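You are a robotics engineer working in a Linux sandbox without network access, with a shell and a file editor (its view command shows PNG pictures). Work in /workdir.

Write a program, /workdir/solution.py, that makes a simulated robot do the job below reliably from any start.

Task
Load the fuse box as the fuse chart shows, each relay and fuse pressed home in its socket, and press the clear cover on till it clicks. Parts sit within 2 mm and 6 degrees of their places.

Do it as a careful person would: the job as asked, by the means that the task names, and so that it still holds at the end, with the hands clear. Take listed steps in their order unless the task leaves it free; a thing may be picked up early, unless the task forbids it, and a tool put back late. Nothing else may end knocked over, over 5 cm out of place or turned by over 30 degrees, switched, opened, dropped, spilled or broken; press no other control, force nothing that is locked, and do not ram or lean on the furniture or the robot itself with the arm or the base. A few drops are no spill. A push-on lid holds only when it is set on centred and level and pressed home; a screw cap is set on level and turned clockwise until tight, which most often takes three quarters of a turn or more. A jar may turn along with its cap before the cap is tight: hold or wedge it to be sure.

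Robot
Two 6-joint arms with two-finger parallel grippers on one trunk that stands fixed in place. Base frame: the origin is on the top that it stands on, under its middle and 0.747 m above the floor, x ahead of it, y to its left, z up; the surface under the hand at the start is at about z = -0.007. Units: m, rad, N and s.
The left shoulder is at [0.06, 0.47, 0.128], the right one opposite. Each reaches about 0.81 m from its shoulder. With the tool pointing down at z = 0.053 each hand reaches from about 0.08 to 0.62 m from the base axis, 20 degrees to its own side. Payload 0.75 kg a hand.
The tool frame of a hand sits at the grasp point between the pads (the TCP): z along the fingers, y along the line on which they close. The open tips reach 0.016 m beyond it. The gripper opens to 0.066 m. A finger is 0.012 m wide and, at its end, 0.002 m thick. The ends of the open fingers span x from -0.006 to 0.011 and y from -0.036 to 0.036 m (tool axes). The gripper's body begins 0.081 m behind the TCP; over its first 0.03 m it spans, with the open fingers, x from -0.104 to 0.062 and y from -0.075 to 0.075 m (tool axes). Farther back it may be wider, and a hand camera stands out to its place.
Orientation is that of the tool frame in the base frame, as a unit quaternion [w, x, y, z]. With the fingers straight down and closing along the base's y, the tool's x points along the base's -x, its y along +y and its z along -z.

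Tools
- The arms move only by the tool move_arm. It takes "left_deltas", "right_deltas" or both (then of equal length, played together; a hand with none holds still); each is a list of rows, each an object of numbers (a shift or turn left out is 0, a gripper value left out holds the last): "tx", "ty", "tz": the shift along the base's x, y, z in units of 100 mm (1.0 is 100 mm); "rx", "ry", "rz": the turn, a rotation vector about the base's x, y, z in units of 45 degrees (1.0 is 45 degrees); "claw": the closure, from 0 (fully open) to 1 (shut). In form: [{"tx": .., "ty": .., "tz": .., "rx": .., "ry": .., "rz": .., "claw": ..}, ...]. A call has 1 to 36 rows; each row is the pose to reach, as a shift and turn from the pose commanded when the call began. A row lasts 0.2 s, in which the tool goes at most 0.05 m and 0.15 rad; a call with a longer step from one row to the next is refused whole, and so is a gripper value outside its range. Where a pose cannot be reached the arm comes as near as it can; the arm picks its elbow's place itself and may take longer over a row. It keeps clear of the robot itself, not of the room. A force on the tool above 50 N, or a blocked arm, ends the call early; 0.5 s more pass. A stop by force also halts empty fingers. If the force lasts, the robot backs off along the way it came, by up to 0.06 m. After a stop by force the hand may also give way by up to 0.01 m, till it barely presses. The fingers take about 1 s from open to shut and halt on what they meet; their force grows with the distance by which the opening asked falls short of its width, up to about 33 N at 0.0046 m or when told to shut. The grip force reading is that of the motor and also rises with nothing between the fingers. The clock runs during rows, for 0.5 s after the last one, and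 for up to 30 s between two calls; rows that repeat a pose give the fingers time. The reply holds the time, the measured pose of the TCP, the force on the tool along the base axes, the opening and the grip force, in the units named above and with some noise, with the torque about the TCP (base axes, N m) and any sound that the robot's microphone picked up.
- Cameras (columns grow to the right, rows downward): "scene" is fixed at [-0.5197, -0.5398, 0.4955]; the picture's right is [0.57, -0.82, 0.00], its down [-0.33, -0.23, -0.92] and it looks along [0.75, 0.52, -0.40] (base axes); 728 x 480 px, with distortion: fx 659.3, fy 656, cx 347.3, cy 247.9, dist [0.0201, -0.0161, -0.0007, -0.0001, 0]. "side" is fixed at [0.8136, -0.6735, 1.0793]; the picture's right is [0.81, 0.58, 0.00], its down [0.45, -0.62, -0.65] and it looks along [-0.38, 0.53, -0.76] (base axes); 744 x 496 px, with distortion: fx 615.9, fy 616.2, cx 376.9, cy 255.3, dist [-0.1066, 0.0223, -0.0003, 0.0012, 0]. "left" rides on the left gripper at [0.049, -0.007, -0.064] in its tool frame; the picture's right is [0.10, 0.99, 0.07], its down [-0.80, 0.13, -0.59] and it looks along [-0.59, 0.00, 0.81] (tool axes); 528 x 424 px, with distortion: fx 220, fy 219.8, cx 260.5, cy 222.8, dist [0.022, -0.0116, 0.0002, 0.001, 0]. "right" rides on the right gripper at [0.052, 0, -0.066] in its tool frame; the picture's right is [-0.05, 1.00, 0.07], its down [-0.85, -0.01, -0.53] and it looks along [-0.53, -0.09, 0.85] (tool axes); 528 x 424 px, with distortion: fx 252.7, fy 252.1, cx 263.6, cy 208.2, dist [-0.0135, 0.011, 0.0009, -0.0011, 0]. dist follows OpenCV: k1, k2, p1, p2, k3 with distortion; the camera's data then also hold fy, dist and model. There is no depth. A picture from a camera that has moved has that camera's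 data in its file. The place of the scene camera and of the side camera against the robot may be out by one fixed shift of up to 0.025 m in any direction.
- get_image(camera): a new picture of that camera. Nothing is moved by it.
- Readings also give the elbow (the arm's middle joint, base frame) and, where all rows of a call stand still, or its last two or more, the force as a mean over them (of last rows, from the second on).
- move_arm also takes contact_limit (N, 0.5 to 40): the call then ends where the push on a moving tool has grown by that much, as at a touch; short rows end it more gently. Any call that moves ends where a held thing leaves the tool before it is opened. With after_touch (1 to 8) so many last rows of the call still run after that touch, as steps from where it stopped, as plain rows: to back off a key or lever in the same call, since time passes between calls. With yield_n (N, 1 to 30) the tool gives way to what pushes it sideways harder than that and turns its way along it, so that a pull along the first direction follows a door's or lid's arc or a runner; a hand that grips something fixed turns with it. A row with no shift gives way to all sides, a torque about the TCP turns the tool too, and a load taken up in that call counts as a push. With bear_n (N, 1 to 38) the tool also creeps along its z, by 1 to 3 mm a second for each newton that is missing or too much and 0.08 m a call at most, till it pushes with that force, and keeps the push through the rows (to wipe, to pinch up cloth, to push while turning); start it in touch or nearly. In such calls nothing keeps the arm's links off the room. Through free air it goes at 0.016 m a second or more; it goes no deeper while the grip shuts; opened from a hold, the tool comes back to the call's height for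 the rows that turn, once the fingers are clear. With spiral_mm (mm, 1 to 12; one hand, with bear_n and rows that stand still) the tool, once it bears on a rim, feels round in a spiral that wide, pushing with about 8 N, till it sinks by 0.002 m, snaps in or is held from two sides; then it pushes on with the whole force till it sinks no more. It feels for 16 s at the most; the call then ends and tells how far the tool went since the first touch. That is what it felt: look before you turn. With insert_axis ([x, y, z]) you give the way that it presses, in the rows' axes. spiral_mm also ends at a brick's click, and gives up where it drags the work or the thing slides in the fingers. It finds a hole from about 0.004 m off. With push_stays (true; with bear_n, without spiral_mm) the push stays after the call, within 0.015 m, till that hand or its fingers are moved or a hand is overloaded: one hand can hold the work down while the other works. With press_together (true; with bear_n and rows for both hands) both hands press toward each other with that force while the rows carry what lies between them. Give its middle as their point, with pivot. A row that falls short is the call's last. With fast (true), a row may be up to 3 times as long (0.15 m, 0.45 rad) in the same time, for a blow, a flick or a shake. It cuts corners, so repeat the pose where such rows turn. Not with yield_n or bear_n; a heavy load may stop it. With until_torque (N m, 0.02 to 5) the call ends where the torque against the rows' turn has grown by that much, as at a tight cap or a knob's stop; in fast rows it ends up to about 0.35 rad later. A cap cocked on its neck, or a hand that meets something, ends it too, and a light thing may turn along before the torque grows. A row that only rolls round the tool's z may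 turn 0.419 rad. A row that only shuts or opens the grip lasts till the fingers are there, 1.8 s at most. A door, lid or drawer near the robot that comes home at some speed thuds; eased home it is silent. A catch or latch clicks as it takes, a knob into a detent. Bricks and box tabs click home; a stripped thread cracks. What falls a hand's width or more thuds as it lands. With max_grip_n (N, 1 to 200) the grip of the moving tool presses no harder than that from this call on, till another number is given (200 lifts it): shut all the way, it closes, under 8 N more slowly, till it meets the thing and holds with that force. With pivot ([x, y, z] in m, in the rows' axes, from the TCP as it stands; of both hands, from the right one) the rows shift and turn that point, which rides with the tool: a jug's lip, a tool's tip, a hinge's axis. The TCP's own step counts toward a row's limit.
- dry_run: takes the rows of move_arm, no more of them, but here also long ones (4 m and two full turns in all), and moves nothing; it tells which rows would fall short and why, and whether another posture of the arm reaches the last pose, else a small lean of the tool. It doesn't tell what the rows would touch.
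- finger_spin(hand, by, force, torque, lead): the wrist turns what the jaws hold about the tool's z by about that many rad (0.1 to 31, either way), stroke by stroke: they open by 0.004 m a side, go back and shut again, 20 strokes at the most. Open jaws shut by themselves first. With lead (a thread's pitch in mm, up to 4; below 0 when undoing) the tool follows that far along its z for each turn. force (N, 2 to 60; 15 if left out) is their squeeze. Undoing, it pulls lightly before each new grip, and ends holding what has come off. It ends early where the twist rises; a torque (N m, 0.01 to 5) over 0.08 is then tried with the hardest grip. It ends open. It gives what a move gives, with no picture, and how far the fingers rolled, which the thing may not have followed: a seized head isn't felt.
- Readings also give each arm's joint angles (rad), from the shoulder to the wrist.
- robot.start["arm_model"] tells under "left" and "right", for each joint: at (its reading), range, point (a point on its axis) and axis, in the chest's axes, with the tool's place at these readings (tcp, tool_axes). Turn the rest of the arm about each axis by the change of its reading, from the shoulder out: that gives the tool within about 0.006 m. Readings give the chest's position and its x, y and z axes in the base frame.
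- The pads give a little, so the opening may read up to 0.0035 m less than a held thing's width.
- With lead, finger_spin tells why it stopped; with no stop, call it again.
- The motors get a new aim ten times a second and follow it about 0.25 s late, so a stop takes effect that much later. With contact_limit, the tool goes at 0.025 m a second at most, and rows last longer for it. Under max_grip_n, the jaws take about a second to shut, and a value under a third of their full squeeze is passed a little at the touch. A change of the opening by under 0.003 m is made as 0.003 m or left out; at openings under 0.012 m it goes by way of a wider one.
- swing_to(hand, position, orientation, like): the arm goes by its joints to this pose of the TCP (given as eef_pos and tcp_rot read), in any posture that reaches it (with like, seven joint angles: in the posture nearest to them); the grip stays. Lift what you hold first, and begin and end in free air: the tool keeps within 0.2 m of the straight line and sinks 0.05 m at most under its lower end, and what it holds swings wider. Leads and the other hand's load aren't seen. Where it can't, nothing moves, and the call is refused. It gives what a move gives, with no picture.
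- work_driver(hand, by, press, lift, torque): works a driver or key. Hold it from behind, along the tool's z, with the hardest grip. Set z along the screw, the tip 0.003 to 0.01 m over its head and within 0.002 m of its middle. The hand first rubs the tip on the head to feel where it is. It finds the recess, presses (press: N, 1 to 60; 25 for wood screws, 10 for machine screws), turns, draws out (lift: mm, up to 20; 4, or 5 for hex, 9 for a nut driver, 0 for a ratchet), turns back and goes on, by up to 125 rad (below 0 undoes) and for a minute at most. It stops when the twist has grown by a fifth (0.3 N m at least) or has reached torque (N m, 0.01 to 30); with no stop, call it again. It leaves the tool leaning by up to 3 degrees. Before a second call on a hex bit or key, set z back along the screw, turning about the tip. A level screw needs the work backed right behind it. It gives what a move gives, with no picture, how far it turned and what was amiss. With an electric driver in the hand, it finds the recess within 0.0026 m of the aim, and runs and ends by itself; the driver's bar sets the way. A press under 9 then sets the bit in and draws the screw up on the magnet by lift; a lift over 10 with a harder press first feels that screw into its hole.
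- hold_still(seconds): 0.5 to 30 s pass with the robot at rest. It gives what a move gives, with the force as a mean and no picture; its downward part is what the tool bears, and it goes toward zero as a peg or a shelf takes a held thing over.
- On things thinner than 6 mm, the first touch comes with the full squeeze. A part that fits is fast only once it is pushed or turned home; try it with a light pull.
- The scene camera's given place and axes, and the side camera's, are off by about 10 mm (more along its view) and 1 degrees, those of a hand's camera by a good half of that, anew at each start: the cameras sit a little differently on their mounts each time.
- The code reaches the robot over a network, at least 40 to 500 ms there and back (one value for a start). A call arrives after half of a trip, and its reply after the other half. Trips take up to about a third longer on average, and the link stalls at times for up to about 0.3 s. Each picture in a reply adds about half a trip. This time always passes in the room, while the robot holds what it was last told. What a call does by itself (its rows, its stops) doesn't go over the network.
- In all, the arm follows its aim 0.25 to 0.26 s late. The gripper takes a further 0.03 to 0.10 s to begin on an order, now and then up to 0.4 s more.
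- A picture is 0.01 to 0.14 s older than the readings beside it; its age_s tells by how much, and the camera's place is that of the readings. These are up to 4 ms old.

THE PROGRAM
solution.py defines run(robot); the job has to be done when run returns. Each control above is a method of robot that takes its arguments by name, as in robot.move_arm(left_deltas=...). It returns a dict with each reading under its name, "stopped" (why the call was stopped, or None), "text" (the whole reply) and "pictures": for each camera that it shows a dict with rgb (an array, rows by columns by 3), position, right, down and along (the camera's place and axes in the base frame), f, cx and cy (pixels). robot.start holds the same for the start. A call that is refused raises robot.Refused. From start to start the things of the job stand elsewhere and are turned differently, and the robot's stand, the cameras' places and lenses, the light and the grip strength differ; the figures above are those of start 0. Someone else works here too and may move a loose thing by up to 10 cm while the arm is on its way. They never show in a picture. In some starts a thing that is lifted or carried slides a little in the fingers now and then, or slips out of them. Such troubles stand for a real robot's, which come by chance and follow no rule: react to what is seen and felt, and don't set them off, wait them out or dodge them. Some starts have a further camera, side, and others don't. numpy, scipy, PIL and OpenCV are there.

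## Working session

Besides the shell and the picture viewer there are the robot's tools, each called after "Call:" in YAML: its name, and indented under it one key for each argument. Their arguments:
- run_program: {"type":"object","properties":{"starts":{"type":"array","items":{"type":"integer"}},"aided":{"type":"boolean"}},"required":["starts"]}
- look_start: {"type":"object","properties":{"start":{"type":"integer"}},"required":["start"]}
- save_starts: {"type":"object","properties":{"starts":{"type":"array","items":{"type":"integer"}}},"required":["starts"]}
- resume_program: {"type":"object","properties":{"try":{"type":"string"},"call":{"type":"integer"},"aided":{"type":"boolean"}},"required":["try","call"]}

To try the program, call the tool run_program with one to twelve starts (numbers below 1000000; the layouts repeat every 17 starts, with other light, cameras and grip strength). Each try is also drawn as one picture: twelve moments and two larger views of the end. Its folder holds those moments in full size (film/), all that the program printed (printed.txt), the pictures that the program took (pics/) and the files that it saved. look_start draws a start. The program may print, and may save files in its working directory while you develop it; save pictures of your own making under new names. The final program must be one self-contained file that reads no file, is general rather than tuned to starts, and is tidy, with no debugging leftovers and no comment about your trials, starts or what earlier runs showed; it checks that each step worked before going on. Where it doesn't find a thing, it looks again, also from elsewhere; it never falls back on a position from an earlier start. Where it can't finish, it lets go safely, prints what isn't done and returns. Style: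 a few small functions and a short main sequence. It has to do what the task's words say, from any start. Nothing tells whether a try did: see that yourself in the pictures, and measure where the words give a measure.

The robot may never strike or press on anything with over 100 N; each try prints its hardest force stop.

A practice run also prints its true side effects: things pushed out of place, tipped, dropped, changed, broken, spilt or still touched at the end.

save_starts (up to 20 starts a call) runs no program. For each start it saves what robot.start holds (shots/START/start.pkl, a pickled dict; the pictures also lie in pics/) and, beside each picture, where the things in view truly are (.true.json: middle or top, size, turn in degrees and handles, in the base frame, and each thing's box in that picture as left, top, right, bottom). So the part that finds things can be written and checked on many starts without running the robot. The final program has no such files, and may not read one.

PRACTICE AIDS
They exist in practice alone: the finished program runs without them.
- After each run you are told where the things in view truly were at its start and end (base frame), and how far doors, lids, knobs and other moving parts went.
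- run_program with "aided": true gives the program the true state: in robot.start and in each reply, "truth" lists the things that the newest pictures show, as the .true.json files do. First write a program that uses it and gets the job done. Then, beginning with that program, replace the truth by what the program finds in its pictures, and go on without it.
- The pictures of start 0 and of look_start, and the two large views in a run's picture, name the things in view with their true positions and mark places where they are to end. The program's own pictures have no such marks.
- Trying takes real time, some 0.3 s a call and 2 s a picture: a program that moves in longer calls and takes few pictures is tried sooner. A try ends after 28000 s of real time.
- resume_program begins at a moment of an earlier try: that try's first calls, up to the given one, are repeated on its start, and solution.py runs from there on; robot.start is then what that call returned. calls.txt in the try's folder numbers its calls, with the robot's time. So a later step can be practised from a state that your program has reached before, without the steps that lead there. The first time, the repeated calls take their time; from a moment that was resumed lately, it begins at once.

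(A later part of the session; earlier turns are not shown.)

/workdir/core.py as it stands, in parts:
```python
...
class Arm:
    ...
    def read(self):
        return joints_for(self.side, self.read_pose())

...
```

View /workdir/v/chk.png

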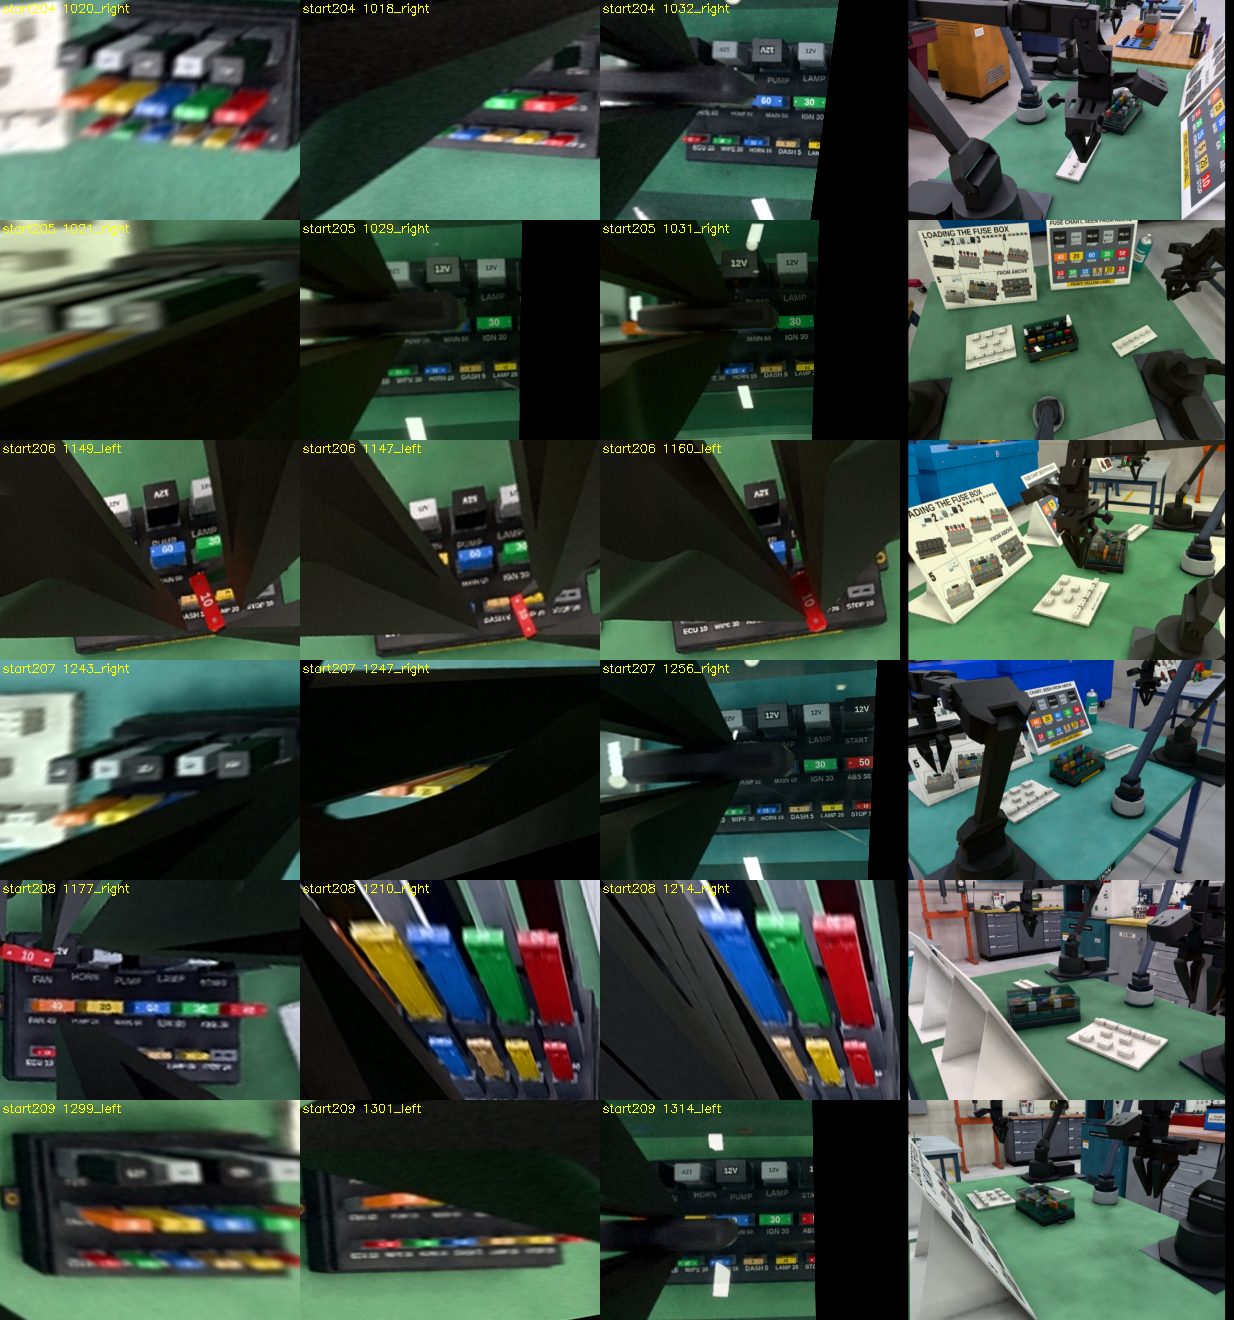

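Call:
run_program:
  starts: [210,211,212,213,214,215]

```text
start 210: the program ran to its end; ended at 1667 s after 1075 calls; force stops 0; side effects: none; picture: runs/060_start210/film.png
truly, at the start (base frame, m): fuse box middle [0.3, -0.012, 0.021], turned -87.0 degrees; power relay middle [0.266, 0.354, 0.021], turned -1.0 degrees; micro relay middle [0.434, 0.222, 0.008], turned 133.0 degrees; power relay middle [0.166, 0.228, 0.011], turned 39.0 degrees; micro relay middle [0.322, 0.161, 0.018], turned -95.0 degrees; power relay middle [0.212, 0.379, 0.011], turned -173.0 degrees; large blade fuse middle [0.357, 0.339, 0.014], turned 159.0 degrees; large blade fuse middle [0.353, 0.436, 0.004], turned 163.0 degrees; large blade fuse middle [0.107, 0.263, 0.004], turned 164.0 degrees; large blade fuse middle [0.37, 0.156, 0.014], turned -19.0 degrees; large blade fuse middle [0.222, 0.186, 0.014], turned 155.0 degrees; small blade fuse middle [0.375, -0.439, 0.003], turned -125.0 degrees; small blade fuse middle [0.173, -0.044, 0.003], turned 147.0 degrees; small blade fuse middle [0.091, -0.041, 0.003], turned 120.0 degrees; small blade fuse middle [0.448, -0.133, 0.003], turned 26.0 degrees; small blade fuse middle [0.28, -0.278, 0.012], turned -126.0 degrees
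truly, at the end (base frame, m): fuse box middle [0.3, -0.012, 0.021], turned -87.0 degrees; power relay middle [0.347, -0.087, 0.051], turned -87.0 degrees; micro relay middle [0.342, 0.028, 0.051], turned -87.0 degrees; power relay middle [0.344, -0.011, 0.051], turned -87.0 degrees; micro relay middle [0.345, -0.049, 0.051], turned -87.0 degrees; power relay middle [0.34, 0.067, 0.051], turned 93.0 degrees; large blade fuse middle [0.297, 0.065, 0.048], turned -87.0 degrees; large blade fuse middle [0.298, 0.026, 0.048], turned -87.0 degrees; large blade fuse middle [0.3, -0.013, 0.048], turned -87.0 degrees; large blade fuse middle [0.302, -0.051, 0.048], turned -87.0 degrees; large blade fuse middle [0.303, -0.09, 0.048], turned -87.0 degrees; small blade fuse middle [0.264, -0.094, 0.041], turned -87.0 degrees; small blade fuse middle [0.258, 0.033, 0.041], turned -87.0 degrees; small blade fuse middle [0.26, 0.002, 0.04], turned 93.0 degrees; small blade fuse middle [0.261, -0.03, 0.041], turned -87.0 degrees; small blade fuse middle [0.263, -0.061, 0.041], turned -87.0 degrees
A step failed: the tan small fuse has moved
A step failed: the tan small fuse is not where it was seen
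The fuse box is loaded and its cover is on.

start 211: the program ran to its end; ended at 1892 s after 1119 calls; force stops 0; side effects: none; picture: runs/060_start211/film.png
truly, at the start (base frame, m): fuse box middle [0.307, 0.024, 0.021], turned -84.0 degrees; power relay middle [0.248, 0.441, 0.01], turned 55.0 degrees; micro relay middle [0.459, 0.063, 0.007], turned 122.0 degrees; power relay middle [0.153, 0.346, 0.01], turned -64.0 degrees; micro relay middle [0.506, 0.021, 0.007], turned -147.0 degrees; power relay middle [0.202, 0.232, 0.013], turned -101.0 degrees; large blade fuse middle [0.275, 0.284, 0.018], turned 80.0 degrees; large blade fuse middle [0.46, 0.193, 0.004], turned 147.0 degrees; large blade fuse middle [0.157, 0.195, 0.004], turned 105.0 degrees; large blade fuse middle [0.399, 0.303, 0.004], turned -61.0 degrees; large blade fuse middle [0.182, 0.065, 0.004], turned 78.0 degrees; small blade fuse middle [0.506, -0.065, 0.002], turned 87.0 degrees; small blade fuse middle [0.172, -0.194, 0.002], turned 154.0 degrees; small blade fuse middle [0.402, 0.062, 0.002], turned 179.0 degrees; small blade fuse middle [0.16, -0.049, 0.002], turned 14.0 degrees; small blade fuse middle [0.246, -0.224, 0.012], turned 180.0 degrees
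truly, at the end (base frame, m): fuse box middle [0.31, 0.028, 0.021], turned -84.0 degrees; power relay middle [0.344, 0.108, 0.05], turned -84.0 degrees; micro relay middle [0.348, 0.071, 0.05], turned -84.0 degrees; power relay middle [0.361, -0.044, 0.05], turned -84.0 degrees; micro relay middle [0.357, -0.005, 0.049], turned 96.0 degrees; power relay middle [0.353, 0.032, 0.05], turned -84.0 degrees; large blade fuse middle [0.301, 0.103, 0.047], turned 96.0 degrees; large blade fuse middle [0.306, 0.065, 0.046], turned 96.0 degrees; large blade fuse middle [0.31, 0.028, 0.047], turned -84.0 degrees; large blade fuse middle [0.314, -0.01, 0.046], turned -84.0 degrees; large blade fuse middle [0.318, -0.048, 0.047], turned -84.0 degrees; small blade fuse middle [0.28, -0.054, 0.04], turned -84.0 degrees; small blade fuse middle [0.266, 0.07, 0.04], turned -84.0 degrees; small blade fuse middle [0.269, 0.038, 0.04], turned 96.0 degrees; small blade fuse middle [0.273, 0.008, 0.04], turned -84.0 degrees; small blade fuse middle [0.276, -0.023, 0.04], turned -84.0 degrees
The fuse box is loaded and its cover is on.

start 212: the program ran to its end; ended at 1805 s after 1165 calls; force stops 0; side effects: none; picture: runs/060_start212/film.png
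truly, at the start (base frame, m): fuse box middle [0.309, 0.024, 0.02], turned -93.0 degrees; power relay middle [0.458, 0.352, 0.009], turned 20.0 degrees; micro relay middle [0.335, 0.194, 0.016], turned 93.0 degrees; power relay middle [0.482, 0.142, 0.009], turned -82.0 degrees; micro relay middle [0.412, 0.125, 0.005], turned -144.0 degrees; power relay middle [0.479, -0.083, 0.009], turned -167.0 degrees; large blade fuse middle [0.236, 0.212, 0.012], turned 144.0 degrees; large blade fuse middle [0.135, 0.214, 0.002], turned 118.0 degrees; large blade fuse middle [0.465, 0.224, 0.002], turned 176.0 degrees; large blade fuse middle [0.415, 0.472, 0.002], turned 119.0 degrees; large blade fuse middle [0.456, 0.0, 0.002], turned 123.0 degrees; small blade fuse middle [0.164, -0.296, 0.0], turned 21.0 degrees; small blade fuse middle [0.447, -0.147, 0.0], turned 122.0 degrees; small blade fuse middle [0.403, 0.009, 0.0], turned -118.0 degrees; small blade fuse middle [0.429, -0.08, 0.0], turned -47.0 degrees; small blade fuse middle [0.217, -0.124, 0.005], turned 39.0 degrees
truly, at the end (base frame, m): fuse box middle [0.308, 0.024, 0.02], turned -93.0 degrees; power relay middle [0.351, -0.062, 0.052], turned -93.0 degrees; micro relay middle [0.357, 0.063, 0.052], turned -93.0 degrees; power relay middle [0.359, 0.105, 0.052], turned 87.0 degrees; micro relay middle [0.353, -0.021, 0.052], turned -93.0 degrees; power relay middle [0.355, 0.022, 0.052], turned -93.0 degrees; large blade fuse middle [0.311, 0.107, 0.049], turned -93.0 degrees; large blade fuse middle [0.309, 0.065, 0.049], turned -93.0 degrees; large blade fuse middle [0.308, 0.023, 0.049], turned -93.0 degrees; large blade fuse middle [0.306, -0.018, 0.049], turned -93.0 degrees; large blade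 fuse middle [0.304, -0.06, 0.049], turned -93.0 degrees; small blade fuse middle [0.268, 0.112, 0.041], turned -93.0 degrees; small blade fuse middle [0.267, 0.078, 0.041], turned -93.0 degrees; small blade fuse middle [0.265, 0.043, 0.041], turned -93.0 degrees; small blade fuse middle [0.264, 0.009, 0.041], turned -93.0 degrees; small blade fuse middle [0.262, -0.026, 0.042], turned -93.0 degrees
A step failed: the black power relay is not where it was seen
A step failed: the fingers did not get round the yellow small fuse
A step failed: the fingers did not get round the yellow small fuse
The fuse box is loaded and its cover is on.

start 213: the program ran to its end; ended at 2389 s after 1334 calls; force stops 0; side effects: none; picture: runs/060_start213/film.png
truly, at the start (base frame, m): fuse box middle [0.368, 0.018, 0.013], turned 87.0 degrees; power relay middle [0.232, 0.227, 0.003], turned 30.0 degrees; micro relay middle [0.483, 0.222, 0.0], turned 69.0 degrees; power relay middle [0.391, 0.4, 0.006], turned 149.0 degrees; micro relay middle [0.417, 0.367, 0.009], turned -95.0 degrees; power relay middle [0.448, 0.22, 0.008], turned -162.0 degrees; large blade fuse middle [0.519, 0.094, -0.003], turned 107.0 degrees; large blade fuse middle [0.276, 0.399, 0.0], turned -8.0 degrees; large blade fuse middle [0.183, 0.031, -0.003], turned -112.0 degrees; large blade fuse middle [0.165, 0.35, -0.003], turned 26.0 degrees; large blade fuse middle [0.161, -0.021, -0.003], turned 158.0 degrees; small blade fuse middle [0.492, -0.03, -0.005], turned -118.0 degrees; small blade fuse middle [0.173, -0.122, -0.005], turned 175.0 degrees; small blade fuse middle [0.562, -0.053, -0.005], turned 94.0 degrees; small blade fuse middle [0.339, -0.412, -0.005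], turned -71.0 degrees; small blade fuse middle [0.107, -0.221, 0.004], turned -42.0 degrees
truly, at the end (base frame, m): fuse box middle [0.366, 0.018, 0.013], turned 87.0 degrees; power relay middle [0.321, -0.055, 0.042], turned 87.0 degrees; micro relay middle [0.326, 0.057, 0.041], turned 87.0 degrees; power relay middle [0.324, 0.02, 0.042], turned -93.0 degrees; micro relay middle [0.323, -0.017, 0.041], turned 87.0 degrees; power relay middle [0.328, 0.094, 0.042], turned -93.0 degrees; large blade fuse middle [0.363, -0.057, 0.039], turned 87.0 degrees; large blade fuse middle [0.365, -0.02, 0.039], turned 87.0 degrees; large blade fuse middle [0.366, 0.018, 0.039], turned -93.0 degrees; large blade fuse middle [0.368, 0.055, 0.039], turned -93.0 degrees; large blade fuse middle [0.37, 0.093, 0.039], turned 87.0 degrees; small blade fuse middle [0.401, -0.061, 0.032], turned 87.0 degrees; small blade fuse middle [0.403, -0.03, 0.032], turned -93.0 degrees; small blade fuse middle [0.404, 0.001, 0.032], turned 87.0 degrees; small blade fuse middle [0.406, 0.031, 0.032], turned -93.0 degrees; small blade fuse middle [0.407, 0.062, 0.032], turned 87.0 degrees
A step failed: the grey micro relay did not go into its place
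A step failed: the tan small fuse is no longer held as it was
A step failed: the tan small fuse is no longer held as it was
The fuse box is loaded and its cover is on.

start 214: the program ran to its end; ended at 1765 s after 1078 calls; force stops 0; side effects: none; picture: runs/060_start214/film.png
truly, at the start (base frame, m): fuse box middle [0.382, 0.027, 0.02], turned -11.0 degrees; power relay middle [0.461, 0.348, 0.009], turned 102.0 degrees; micro relay middle [0.247, 0.267, 0.016], turned 81.0 degrees; power relay middle [0.317, 0.347, 0.019], turned 163.0 degrees; micro relay middle [0.193, 0.106, 0.006], turned 13.0 degrees; power relay middle [0.186, 0.064, 0.009], turned 82.0 degrees; large blade fuse middle [0.182, 0.316, 0.003], turned 94.0 degrees; large blade fuse middle [0.273, 0.4, 0.013], turned 81.0 degrees; large blade fuse middle [0.261, -0.091, 0.003], turned 88.0 degrees; large blade fuse middle [0.366, 0.362, 0.013], turned 164.0 degrees; large blade fuse middle [0.302, 0.458, 0.003], turned -137.0 degrees; small blade fuse middle [0.111, -0.262, 0.011], turned 161.0 degrees; small blade fuse middle [0.237, -0.34, 0.001], turned 81.0 degrees; small blade fuse middle [0.281, -0.375, 0.001], turned -84.0 degrees; small blade fuse middle [0.198, -0.011, 0.001], turned -138.0 degrees; small blade fuse middle [0.283, -0.187, 0.001], turned 33.0 degrees
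truly, at the end (base frame, m): fuse box middle [0.379, 0.028, 0.02], turned -11.0 degrees; power relay middle [0.312, 0.085, 0.049], turned -11.0 degrees; micro relay middle [0.425, 0.063, 0.049], turned -11.0 degrees; power relay middle [0.463, 0.056, 0.049], turned -11.0 degrees; micro relay middle [0.349, 0.078, 0.049], turned -11.0 degrees; power relay middle [0.387, 0.071, 0.049], turned -11.0 degrees; large blade fuse middle [0.304, 0.042, 0.046], turned -11.0 degrees; large blade fuse middle [0.341, 0.035, 0.046], turned -11.0 degrees; large blade fuse middle [0.379, 0.028, 0.046], turned -11.0 degrees; large blade fuse middle [0.417, 0.021, 0.046], turned -11.0 degrees; large blade fuse middle [0.455, 0.013, 0.046], turned -11.0 degrees; small blade fuse middle [0.294, 0.004, 0.039], turned -11.0 degrees; small blade fuse middle [0.325, -0.002, 0.039], turned -11.0 degrees; small blade fuse middle [0.356, -0.008, 0.039], turned -11.0 degrees; small blade fuse middle [0.387, -0.014, 0.039], turned 169.0 degrees; small blade fuse middle [0.418, -0.02, 0.039], turned 169.0 degrees
A step failed: the red large fuse is not where it was seen
The fuse box is loaded and its cover is on.

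start 215: the program ran to its end; ended at 2183 s after 1324 calls; force stops 0; side effects: none; picture: runs/060_start215/film.png
truly, at the start (base frame, m): fuse box middle [0.383, -0.031, 0.021], turned 179.0 degrees; power relay middle [0.458, 0.389, 0.01], turned 153.0 degrees; micro relay middle [0.496, 0.197, 0.006], turned -154.0 degrees; power relay middle [0.206, 0.242, 0.01], turned 86.0 degrees; micro relay middle [0.371, 0.09, 0.006], turned -72.0 degrees; power relay middle [0.293, 0.458, 0.01], turned 170.0 degrees; large blade fuse middle [0.434, 0.114, 0.003], turned -150.0 degrees; large blade fuse middle [0.407, 0.19, 0.013], turned 85.0 degrees; large blade fuse middle [0.282, 0.143, 0.003], turned -143.0 degrees; large blade fuse middle [0.504, 0.083, 0.003], turned -94.0 degrees; large blade fuse middle [0.174, 0.1, 0.003], turned -31.0 degrees; small blade fuse middle [0.093, -0.227, 0.001], turned -94.0 degrees; small blade fuse middle [0.521, -0.185, 0.001], turned 101.0 degrees; small blade fuse middle [0.238, -0.28, 0.011], turned 56.0 degrees; small blade fuse middle [0.207, -0.031, 0.001], turned 66.0 degrees; small blade fuse middle [0.285, -0.414, 0.001], turned 31.0 degrees
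truly, at the end (base frame, m): fuse box middle [0.381, -0.034, 0.021], turned 179.0 degrees; power relay middle [0.381, -0.079, 0.051], turned 179.0 degrees; micro relay middle [0.341, -0.079, 0.051], turned 179.0 degrees; power relay middle [0.302, -0.078, 0.051], turned 179.0 degrees; micro relay middle [0.421, -0.08, 0.05], turned 179.0 degrees; power relay middle [0.461, -0.08, 0.051], turned 179.0 degrees; large blade fuse middle [0.461, -0.036, 0.047], turned 179.0 degrees; large blade fuse middle [0.421, -0.035, 0.047], turned 179.0 degrees; large blade fuse middle [0.382, -0.035, 0.048], turned 179.0 degrees; large blade fuse middle [0.341, -0.034, 0.047], turned 179.0 degrees; large blade fuse middle [0.302, -0.033, 0.047], turned 179.0 degrees; small blade fuse middle [0.463, 0.005, 0.04], turned -1.0 degrees; small blade fuse middle [0.431, 0.006, 0.04], turned -1.0 degrees; small blade fuse middle [0.398, 0.006, 0.04], turned 179.0 degrees; small blade fuse middle [0.366, 0.007, 0.04], turned 179.0 degrees; small blade fuse middle [0.3, 0.007, 0.04], turned 179.0 degrees
A step failed: the tan small fuse is no longer held as it was
A step failed: the tan small fuse did not sit right in the fingers
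A step failed: the cover did not sit right in the fingers
The fuse box is loaded and its cover is on.
```

```bash
cd /workdir; cat runs/060_start215/printed.txt | cut -c1-200; ls runs/060_start215 runs/060_start215/pics | grep -v "_left\|_right"; python chk.py 060_start210:0.3,-0.012,-87 060_start211:0.31,0.028,-84 060_start212:0.308,0.024,-93 060_start213:0.366,0.018,87 060_start214:0.379,0.028,-11 060_start215:0.381,-0.034,179
```

```text
A step failed: the tan small fuse is no longer held as it was
A step failed: the tan small fuse did not sit right in the fingers
A step failed: the cover did not sit right in the fingers
The fuse box is loaded and its cover is on.
runs/060_start215:
calls.txt
film
film.png
pics
printed.txt
solution.py

runs/060_start215/pics:
000_scene.json
000_scene.png
000_side.json
000_side.png
```

View /workdir/v/chk.png

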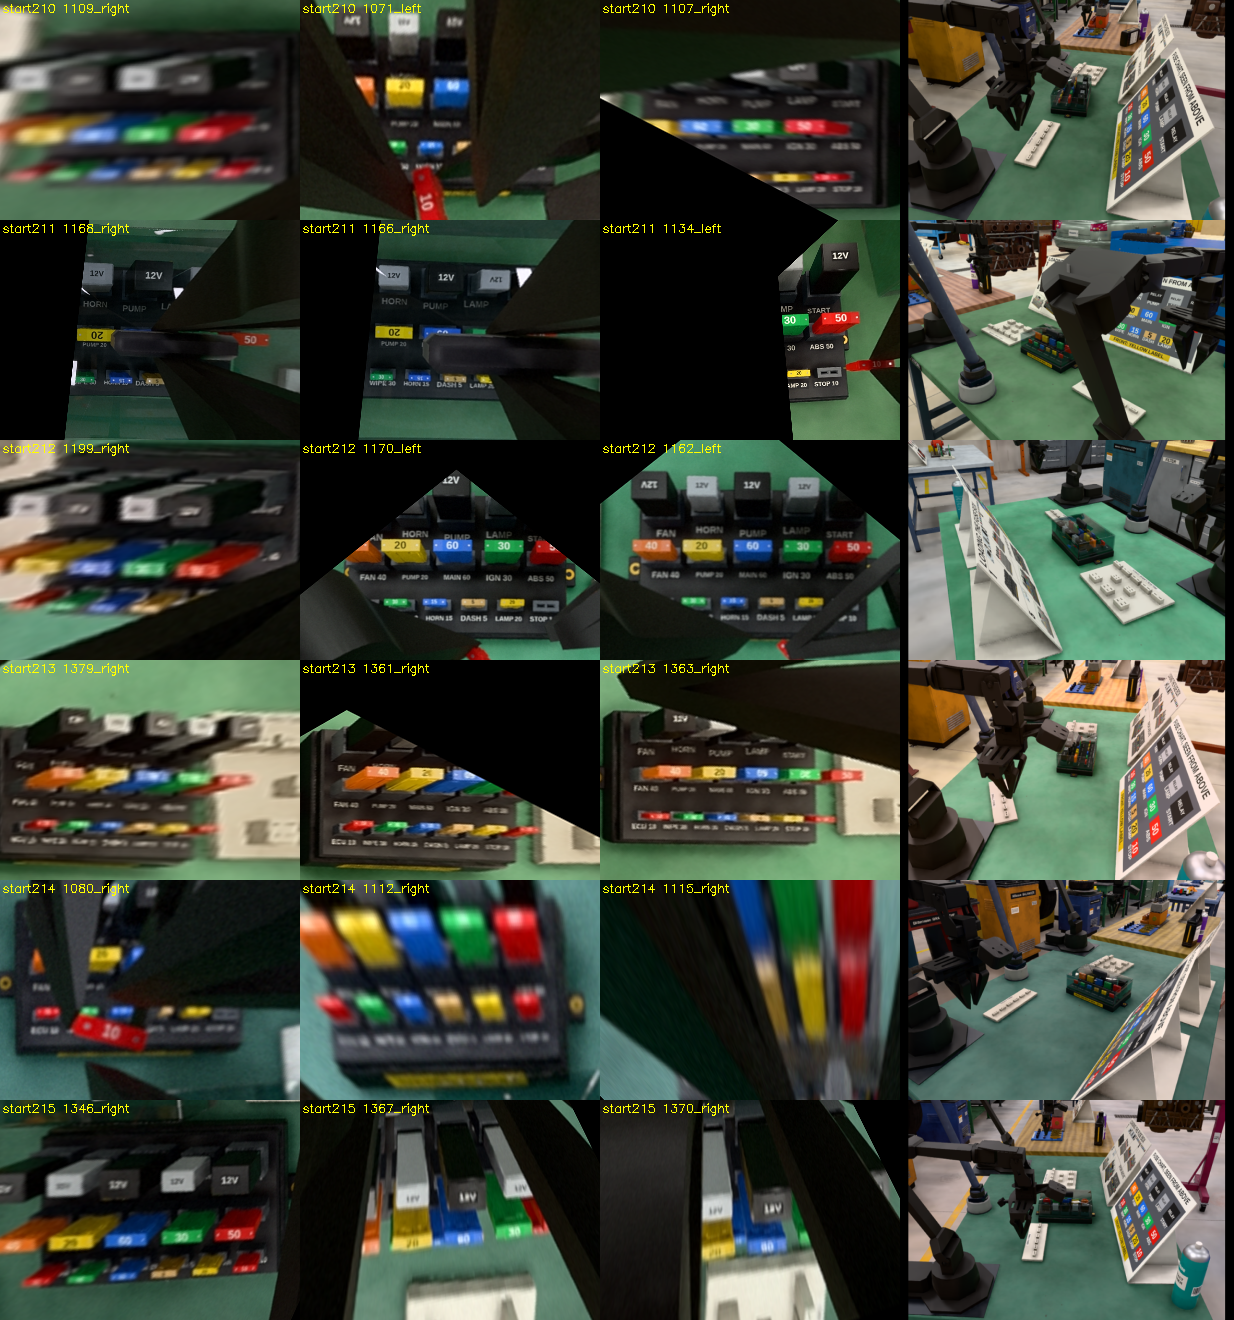

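```bash
cd /workdir && cat > meas.py <<'E'
import numpy as np,sys
from scipy.optimize import least_squares
# start: box x y z yaw | relays | large | small (mm), from the runs' true end positions
D=open('ends.txt').read().strip().split('\n')
for line in D[int(sys.argv[1]) if len(sys.argv)>1 else 0:]:
    name,rest=line.split(':'); g=[np.array(s.split(),float) for s in rest.split('|')]
    b=g[0]; P=[];N=[];dz=[];rel=[]
    c,s=np.cos(np.radians(b[3])),np.sin(np.radians(b[3]))
    k=np.ptp((g[2].reshape(-1,3)[:,:2]-b[:2])@[c,s])/156
    for a,(pitch,y,n) in zip(g[1:],((39,43.9,5),(39,0,5),(32,-40,6))):
        a=a.reshape(-1,3)-b[:3]; u=a[:,:2]@[c,s]; i=np.round(u/k/pitch+(n-1)/2); assert len(set(i))==len(i)
        P+=list(a[:,:2]); N+=[((j-(n-1)/2)*pitch,y) for j in i]; dz.append(np.ptp(a[:,2])); rel.append(a[:,2].max()/k)
    P,N=np.array(P),np.array(N)
    f=lambda x:(N@np.array([[np.cos(x[0]),np.sin(x[0])],[-np.sin(x[0]),np.cos(x[0])]])*x[1]-P)
    x=least_squares(lambda x:f(x).ravel(),[np.radians(b[3]),k]).x
    print(name,'worst xy %.1f mm'%np.linalg.norm(f(x),axis=1).max(),'z spread',dz,'top heights/scale',np.round(rel,1))
E
cat > ends.txt <<'E'
204:302 46 13 -111|314 -36 40 327 -2 40 340 31 40 352 65 40 365 99 40|327 113 37 314 80 37 302 46 37 289 12 37 276 -22 37|241 -10 31 283 100 31 272 73 31 262 45 31 251 17 31
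205:267 -31 17 -81|296 47 45 313 -61 45 308 -25 45 302 11 45 319 -97 45|256 41 42 261 5 42 267 -31 42 273 -68 42 278 -103 42|241 -111 35 223 7 35 228 -22 35 232 -52 35 237 -81 35
206:304 9 16 -87|350 -62 44 344 48 44 346 11 44 348 -25 44 342 85 44|300 82 41 302 46 41 304 9 41 307 -28 41 309 -64 41|262 82 34 264 52 34 266 22 34 268 -8 34 269 -38 34
207:281 -54 13 -85|322 -50 41 318 -13 40 315 23 41 325 -86 40 328 -123 41|274 19 37 277 -17 37 281 -54 37 284 -90 37 287 -126 37|250 -132 31 239 -12 31 242 -42 31 245 -72 31 247 -102 31
208:370 -40 13 -8|456 -7 44 416 -1 43 377 5 43 337 11 43 297 17 43|290 -28 40 330 -34 40 370 -40 40 410 -46 40 449 -52 40|282 -69 33 380 -83 33 413 -88 32 445 -93 32
209:275 -4 19 -84|323 -72 47 312 36 47 316 -1 47 319 -36 47 309 72 47|268 68 44 272 32 44 275 -4 44 279 -40 44 282 -76 44|245 -82 37 234 36 37 237 7 37 240 -22 37 242 -52 37
210:300 -12 21 -87|347 -87 51 342 28 51 344 -11 51 345 -49 51 340 67 51|297 65 48 298 26 48 300 -13 48 302 -51 48 303 -90 48|264 -94 41 258 33 41 260 2 40 261 -30 41 263 -61 41
211:310 28 21 -84|344 108 50 348 71 50 361 -44 50 357 -5 49 353 32 50|301 103 47 306 65 46 310 28 47 314 -10 46 318 -48 47|280 -54 40 266 70 40 269 38 40 273 8 40 276 -23 40
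212:308 24 20 -93|351 -62 52 357 63 52 359 105 52 353 -21 52 355 22 52|311 107 49 309 65 49 308 23 49 306 -18 49 304 -60 49|268 112 41 267 78 41 265 43 41 264 9 41 262 -26 42
213:366 18 13 87|321 -55 42 326 57 41 324 20 42 323 -17 41 328 94 42|363 -57 39 365 -20 39 366 18 39 368 55 39 370 93 39|401 -61 32 403 -30 32 404 1 32 406 31 32 407 62 32
214:379 28 20 -11|312 85 49 425 63 49 463 56 49 349 78 49 387 71 49|304 42 46 341 35 46 379 28 46 417 21 46 455 13 46|294 4 39 325 -2 39 356 -8 39 387 -14 39 418 -20 39
215:381 -34 21 179|381 -79 51 341 -79 51 302 -78 51 421 -80 50 461 -80 51|461 -36 47 421 -35 47 382 -35 48 341 -34 47 302 -33 47|463 5 40 431 6 40 398 6 40 366 7 40 300 7 40
E
python meas.py | sed 's/np.float64//g'
```

```text
204 worst xy 0.9 mm z spread [(0.0), (0.0), (0.0)] top heights/scale [29.2 25.9 19.5]
205 worst xy 1.0 mm z spread [(0.0), (0.0), (0.0)] top heights/scale [30.  26.8 19.3]
206 worst xy 0.9 mm z spread [(0.0), (0.0), (0.0)] top heights/scale [29.9 26.7 19.2]
207 worst xy 1.1 mm z spread [(1.0), (0.0), (0.0)] top heights/scale [30.  25.7 19.3]
208 worst xy 0.6 mm z spread [(1.0), (0.0), (1.0)] top heights/scale [30.1 26.2 19.4]
209 worst xy 1.0 mm z spread [(0.0), (0.0), (0.0)] top heights/scale [30.2 27.  19.4]
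210 worst xy 1.1 mm z spread [(0.0), (0.0), (1.0)] top heights/scale [30.2 27.2 20.1]
211 worst xy 1.3 mm z spread [(1.0), (1.0), (0.0)] top heights/scale [29.8 26.7 19.5]
212 worst xy 1.3 mm z spread [(0.0), (0.0), (1.0)] top heights/scale [29.9 27.1 20.5]
213 worst xy 1.1 mm z spread [(1.0), (0.0), (0.0)] top heights/scale [30.1 27.  19.7]
214 worst xy 0.9 mm z spread [(0.0), (0.0), (0.0)] top heights/scale [29.4 26.4 19.3]
215 worst xy 1.4 mm z spread [(1.0), (1.0), (0.0)] top heights/scale [29.4 26.5 18.6]
```

Call:
run_program:
  starts: [216,217,218,219,220]

```text
start 216: the program ran to its end; ended at 1660 s after 961 calls; force stops 0; side effects: none; picture: runs/061_start216/film.png
truly, at the start (base frame, m): fuse box middle [0.243, 0.087, 0.02], turned -92.0 degrees; power relay middle [0.485, 0.404, 0.009], turned -163.0 degrees; micro relay middle [0.475, 0.32, 0.006], turned 39.0 degrees; power relay middle [0.219, 0.286, 0.009], turned -22.0 degrees; micro relay middle [0.503, 0.221, 0.006], turned -118.0 degrees; power relay middle [0.41, 0.466, 0.009], turned 22.0 degrees; large blade fuse middle [0.509, 0.127, 0.002], turned -159.0 degrees; large blade fuse middle [0.389, 0.334, 0.018], turned -120.0 degrees; large blade fuse middle [0.295, 0.427, 0.012], turned 86.0 degrees; large blade fuse middle [0.308, 0.309, 0.026], turned 176.0 degrees; large blade fuse middle [0.178, 0.281, 0.002], turned 70.0 degrees; small blade fuse middle [0.519, 0.014, 0.001], turned -1.0 degrees; small blade fuse middle [0.485, -0.195, 0.001], turned 21.0 degrees; small blade fuse middle [0.238, -0.2, 0.011], turned -149.0 degrees; small blade fuse middle [0.388, 0.044, 0.001], turned -104.0 degrees; small blade fuse middle [0.451, 0.021, 0.001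], turned -123.0 degrees
truly, at the end (base frame, m): fuse box middle [0.243, 0.084, 0.02], turned -91.0 degrees; power relay middle [0.287, 0.082, 0.05], turned -91.0 degrees; micro relay middle [0.287, 0.121, 0.049], turned 89.0 degrees; power relay middle [0.285, 0.005, 0.05], turned -91.0 degrees; micro relay middle [0.286, 0.044, 0.049], turned -91.0 degrees; power relay middle [0.288, 0.161, 0.05], turned -91.0 degrees; large blade fuse middle [0.244, 0.162, 0.046], turned 89.0 degrees; large blade fuse middle [0.243, 0.122, 0.046], turned -91.0 degrees; large blade fuse middle [0.243, 0.083, 0.046], turned 89.0 degrees; large blade fuse middle [0.242, 0.044, 0.046], turned 89.0 degrees; large blade fuse middle [0.241, 0.006, 0.046], turned -91.0 degrees; small blade fuse middle [0.204, 0.164, 0.039], turned -91.0 degrees; small blade fuse middle [0.203, 0.133, 0.039], turned -91.0 degrees; small blade fuse middle [0.203, 0.101, 0.039], turned -91.0 degrees; small blade fuse middle [0.202, 0.069, 0.039], turned -91.0 degrees; small blade fuse middle [0.202, 0.036, 0.039], turned -91.0 degrees
A step failed: the fingers did not get round the blue small fuse
The fuse box is loaded and its cover is on.

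start 217: the program ran to its end; ended at 1703 s after 1143 calls; force stops 0; side effects: none; picture: runs/061_start217/film.png
truly, at the start (base frame, m): fuse box middle [0.245, -0.053, 0.017], turned -174.0 degrees; power relay middle [0.253, 0.107, 0.006], turned 19.0 degrees; micro relay middle [0.177, 0.044, 0.003], turned -170.0 degrees; power relay middle [0.367, 0.158, 0.006], turned 87.0 degrees; micro relay middle [0.161, 0.108, 0.013], turned -127.0 degrees; power relay middle [0.446, 0.059, 0.006], turned -105.0 degrees; large blade fuse middle [0.257, 0.247, 0.0], turned -101.0 degrees; large blade fuse middle [0.309, 0.342, 0.0], turned 97.0 degrees; large blade fuse middle [0.381, 0.044, 0.0], turned 97.0 degrees; large blade fuse middle [0.132, 0.175, 0.014], turned 111.0 degrees; large blade fuse middle [0.236, 0.309, 0.0], turned -75.0 degrees; small blade fuse middle [0.434, -0.047, -0.002], turned -175.0 degrees; small blade fuse middle [0.394, -0.048, -0.002], turned 168.0 degrees; small blade fuse middle [0.206, -0.345, -0.002], turned -156.0 degrees; small blade fuse middle [0.289, -0.298, 0.008], turned 21.0 degrees; small blade fuse middle [0.281, -0.175, -0.002], turned 75.0 degrees
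truly, at the end (base frame, m): fuse box middle [0.246, -0.055, 0.017], turned -173.0 degrees; power relay middle [0.251, -0.098, 0.047], turned -173.0 degrees; micro relay middle [0.289, -0.093, 0.046], turned -173.0 degrees; power relay middle [0.328, -0.088, 0.047], turned -173.0 degrees; micro relay middle [0.212, -0.103, 0.046], turned -173.0 degrees; power relay middle [0.174, -0.108, 0.047], turned -173.0 degrees; large blade fuse middle [0.322, -0.045, 0.043], turned -173.0 degrees; large blade fuse middle [0.284, -0.05, 0.043], turned -173.0 degrees; large blade fuse middle [0.246, -0.055, 0.043], turned -173.0 degrees; large blade fuse middle [0.207, -0.06, 0.043], turned 7.0 degrees; large blade fuse middle [0.169, -0.064, 0.043], turned -173.0 degrees; small blade fuse middle [0.162, -0.025, 0.036], turned -173.0 degrees; small blade fuse middle [0.225, -0.017, 0.036], turned -173.0 degrees; small blade fuse middle [0.193, -0.021, 0.036], turned -173.0 degrees; small blade fuse middle [0.319, -0.005, 0.036], turned -173.0 degrees; fuse box cover middle [0.246, -0.055, 0.056], turned 7.0 degrees
The fuse box is loaded and its cover is on.

start 218: the program ran to its end; ended at 1699 s after 1037 calls; force stops 0; side effects: none; picture: runs/061_start218/film.png
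truly, at the start (base frame, m): fuse box middle [0.25, -0.071, 0.013], turned -81.0 degrees; power relay middle [0.312, 0.254, 0.01], turned 155.0 degrees; micro relay middle [0.367, 0.205, -0.002], turned -28.0 degrees; power relay middle [0.131, 0.27, 0.012], turned 160.0 degrees; micro relay middle [0.236, 0.304, 0.009], turned -92.0 degrees; power relay middle [0.189, 0.355, 0.002], turned 110.0 degrees; large blade fuse middle [0.053, 0.322, -0.005], turned -137.0 degrees; large blade fuse middle [0.106, 0.17, -0.005], turned 1.0 degrees; large blade fuse middle [0.373, 0.086, -0.005], turned 70.0 degrees; large blade fuse middle [0.087, -0.007, -0.005], turned -140.0 degrees; large blade fuse middle [0.375, -0.113, -0.005], turned -170.0 degrees; small blade fuse middle [0.206, -0.569, -0.007], turned 179.0 degrees; small blade fuse middle [0.229, -0.298, 0.003], turned -68.0 degrees; small blade fuse middle [0.141, -0.074, -0.007], turned -66.0 degrees; small blade fuse middle [0.05, -0.143, -0.007], turned -142.0 degrees; small blade fuse middle [0.217, -0.387, 0.003], turned 57.0 degrees
truly, at the end (base frame, m): fuse box middle [0.25, -0.07, 0.013], turned -81.0 degrees; power relay middle [0.309, -0.145, 0.045], turned -81.0 degrees; micro relay middle [0.303, -0.104, 0.045], turned -81.0 degrees; power relay middle [0.296, -0.063, 0.045], turned -81.0 degrees; micro relay middle [0.29, -0.022, 0.044], turned -81.0 degrees; power relay middle [0.284, 0.019, 0.045], turned -81.0 degrees; large blade fuse middle [0.237, 0.012, 0.041], turned -81.0 degrees; large blade fuse middle [0.243, -0.029, 0.041], turned -81.0 degrees; large blade fuse middle [0.25, -0.07, 0.041], turned -81.0 degrees; large blade fuse middle [0.256, -0.111, 0.041], turned 99.0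 degrees; large blade fuse middle [0.262, -0.152, 0.042], turned 99.0 degrees; small blade fuse middle [0.195, 0.008, 0.034], turned -81.0 degrees; small blade fuse middle [0.2, -0.026, 0.034], turned -81.0 degrees; small blade fuse middle [0.205, -0.059, 0.034], turned -81.0 degrees; small blade fuse middle [0.21, -0.093, 0.034], turned 99.0 degrees; small blade fuse middle [0.215, -0.127, 0.034], turned 99.0 degrees
A step failed: the cover is no longer held as it was
A step failed: the cover is no longer held as it was
The fuse box is loaded and its cover is on.

start 219: the program ran to its end; ended at 1868 s after 1062 calls; force stops 0; side effects: none; picture: runs/061_start219/film.png
truly, at the start (base frame, m): fuse box middle [0.222, -0.09, 0.019], turned -176.0 degrees; power relay middle [0.383, 0.087, 0.008], turned 179.0 degrees; micro relay middle [0.046, 0.268, 0.015], turned 97.0 degrees; power relay middle [0.328, 0.275, 0.008], turned 16.0 degrees; micro relay middle [0.2, 0.231, 0.015], turned 16.0 degrees; power relay middle [0.055, 0.16, 0.018], turned -85.0 degrees; large blade fuse middle [0.229, 0.147, 0.005], turned 80.0 degrees; large blade fuse middle [0.221, 0.369, 0.002], turned -91.0 degrees; large blade fuse middle [0.095, 0.248, 0.017], turned -82.0 degrees; large blade fuse middle [0.247, 0.26, 0.002], turned 50.0 degrees; large blade fuse middle [0.094, 0.019, 0.002], turned 26.0 degrees; small blade fuse middle [0.295, -0.286, 0.0], turned -25.0 degrees; small blade fuse middle [0.402, -0.095, 0.0], turned -85.0 degrees; small blade fuse middle [0.225, -0.398, 0.01], turned -6.0 degrees; small blade fuse middle [0.406, 0.012, 0.0], turned 179.0 degrees; small blade fuse middle [0.28, -0.417, 0.0], turned -145.0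 degrees
truly, at the end (base frame, m): fuse box middle [0.222, -0.087, 0.019], turned -176.0 degrees; power relay middle [0.225, -0.13, 0.048], turned -176.0 degrees; micro relay middle [0.263, -0.128, 0.047], turned -176.0 degrees; power relay middle [0.301, -0.125, 0.048], turned -176.0 degrees; micro relay middle [0.187, -0.133, 0.047], turned -176.0 degrees; power relay middle [0.149, -0.135, 0.048], turned -176.0 degrees; large blade fuse middle [0.298, -0.083, 0.044], turned -176.0 degrees; large blade fuse middle [0.26, -0.085, 0.044], turned -176.0 degrees; large blade fuse middle [0.222, -0.087, 0.045], turned -176.0 degrees; large blade fuse middle [0.184, -0.09, 0.045], turned -176.0 degrees; large blade fuse middle [0.147, -0.092, 0.045], turned -176.0 degrees; small blade fuse middle [0.142, -0.054, 0.037], turned -176.0 degrees; small blade fuse middle [0.266, -0.046, 0.037], turned 4.0 degrees; small blade fuse middle [0.235, -0.048, 0.038], turned -176.0 degrees; small blade fuse middle [0.204, -0.05, 0.038], turned -176.0 degrees; small blade fuse middle [0.174, -0.052, 0.038], turned -176.0 degrees
The fuse box is loaded and its cover is on.

start 220: the program ran to its end; ended at 1591 s after 1054 calls; force stops 0; side effects: none; picture: runs/061_start220/film.png
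truly, at the start (base frame, m): fuse box middle [0.334, 0.006, 0.017], turned -95.0 degrees; power relay middle [0.369, 0.383, 0.016], turned -72.0 degrees; micro relay middle [0.189, 0.281, 0.003], turned -171.0 degrees; power relay middle [0.293, 0.42, 0.006], turned -112.0 degrees; micro relay middle [0.512, 0.191, 0.003], turned 107.0 degrees; power relay middle [0.206, 0.033, 0.006], turned -28.0 degrees; large blade fuse middle [0.138, 0.319, 0.0], turned -113.0 degrees; large blade fuse middle [0.35, 0.164, 0.0], turned -8.0 degrees; large blade fuse middle [0.45, 0.151, 0.0], turned -166.0 degrees; large blade fuse middle [0.088, 0.053, 0.0], turned 51.0 degrees; large blade fuse middle [0.482, 0.25, 0.0], turned 157.0 degrees; small blade fuse middle [0.452, -0.022, -0.002], turned -27.0 degrees; small blade fuse middle [0.134, -0.192, -0.002], turned -26.0 degrees; small blade fuse middle [0.124, -0.29, -0.002], turned 138.0 degrees; small blade fuse middle [0.475, -0.177, -0.002], turned -126.0 degrees; small blade fuse middle [0.381, -0.149, -0.002], turned -12.0 degrees
truly, at the end (base frame, m): fuse box middle [0.334, 0.005, 0.017], turned -95.0 degrees; power relay middle [0.37, -0.074, 0.045], turned -95.0 degrees; micro relay middle [0.38, 0.039, 0.045], turned 85.0 degrees; power relay middle [0.377, 0.001, 0.045], turned -95.0 degrees; micro relay middle [0.373, -0.036, 0.045], turned -95.0 degrees; power relay middle [0.384, 0.076, 0.045], turned -95.0 degrees; large blade fuse middle [0.341, 0.08, 0.042], turned -95.0 degrees; large blade fuse middle [0.338, 0.043, 0.042], turned -95.0 degrees; large blade fuse middle [0.334, 0.005, 0.042], turned -95.0 degrees; large blade fuse middle [0.331, -0.032, 0.042], turned -95.0 degrees; large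 blade fuse middle [0.327, -0.07, 0.042], turned -95.0 degrees; small blade fuse middle [0.289, -0.068, 0.035], turned -95.0 degrees; small blade fuse middle [0.3, 0.055, 0.035], turned -95.0 degrees; small blade fuse middle [0.297, 0.025, 0.035], turned -95.0 degrees; small blade fuse middle [0.294, -0.006, 0.035], turned -95.0 degrees; small blade fuse middle [0.292, -0.037, 0.035], turned -95.0 degrees
A step failed: the cover did not sit right in the fingers
The fuse box is loaded and its cover is on.
```

```bash
cd /workdir; cat >> ends.txt <<'E'
216:243 84 20 -91|287 82 50 287 121 49 285 5 50 286 44 49 288 161 50|244 162 46 243 122 46 243 83 46 242 44 46 241 6 46|204 164 39 203 133 39 203 101 39 202 69 39 202 36 39
217:246 -55 17 -173|251 -98 47 289 -93 46 328 -88 47 212 -103 46 174 -108 47|322 -45 43 284 -50 43 246 -55 43 207 -60 43 169 -64 43|162 -25 36 225 -17 36 193 -21 36 319 -5 36
218:250 -70 13 -81|309 -145 45 303 -104 45 296 -63 45 290 -22 44 284 19 45|237 12 41 243 -29 41 250 -70 41 256 -111 41 262 -152 42|195 8 34 200 -26 34 205 -59 34 210 -93 34 215 -127 34
219:222 -87 19 -176|225 -130 48 263 -128 47 301 -125 48 187 -133 47 149 -135 48|298 -83 44 260 -85 44 222 -87 45 184 -90 45 147 -92 45|142 -54 37 266 -46 37 235 -48 38 204 -50 38 174 -52 38
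220:334 5 17 -95|370 -74 45 380 39 45 377 1 45 373 -36 45 384 76 45|341 80 42 338 43 42 334 5 42 331 -32 42 327 -70 42|289 -68 35 300 55 35 297 25 35 294 -6 35 292 -37 35
E
python meas.py 12 | sed 's/np.float64//g'; python chk.py 061_start216:0.243,0.084,-91 061_start217:0.246,-0.055,-173 061_start218:0.25,-0.07,-81 061_start219:0.222,-0.087,-176 061_start220:0.334,0.005,-95; for r in 060_start215 061_start218 061_start220; do ls runs/$r/pics/*.png | sed 's/.*\///;s/.png//' | sort -n | tail -32 | tr '\n' ' '; echo; done
```

```text
216 worst xy 1.3 mm z spread [(1.0), (0.0), (0.0)] top heights/scale [30. 26. 19.]
217 worst xy 1.1 mm z spread [(1.0), (0.0), (0.0)] top heights/scale [30.4 26.3 19.2]
218 worst xy 0.8 mm z spread [(1.0), (1.0), (0.0)] top heights/scale [30.1 27.3 19.7]
219 worst xy 1.3 mm z spread [(1.0), (1.0), (1.0)] top heights/scale [29.9 26.8 19.6]
220 worst xy 1.0 mm z spread [(0.0), (0.0), (0.0)] top heights/scale [29.  25.9 18.6]
1299_left 1302_left 1305_left 1307_left 1309_left 1311_left 1313_left 1316_left 1318_left 1320_left 1322_left 1325_left 1330_right 1333_right 1337_right 1340_right 1342_right 1344_right 1346_right 1349_right 1351_right 1353_right 1355_right 1358_right 1360_right 1362_right 1364_right 1367_right 1370_right 1372_right 1374_right 1376_right 
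976_right 980_right 982_right 984_right 986_left 988_left 995_left 996_right 1000_left 1002_left 1021_right 1023_right 1025_right 1029_right 1033_right 1035_right 1037_right 1044_right 1046_right 1048_right 1051_right 1056_right 1058_right 1060_right 1068_right 1070_right 1072_right 1075_right 1080_right 1082_right 1084_right 1086_right 
1032_left 1035_left 1038_left 1040_left 1042_left 1044_left 1046_left 1048_left 1050_left 1052_left 1054_left 1056_left 1059_right 1062_right 1065_right 1067_right 1069_right 1071_right 1073_right 1075_right 1077_right 1079_right 1081_right 1083_right 1086_right 1088_right 1090_right 1093_right 1097_right 1099_right 1101_right 1103_right 
```

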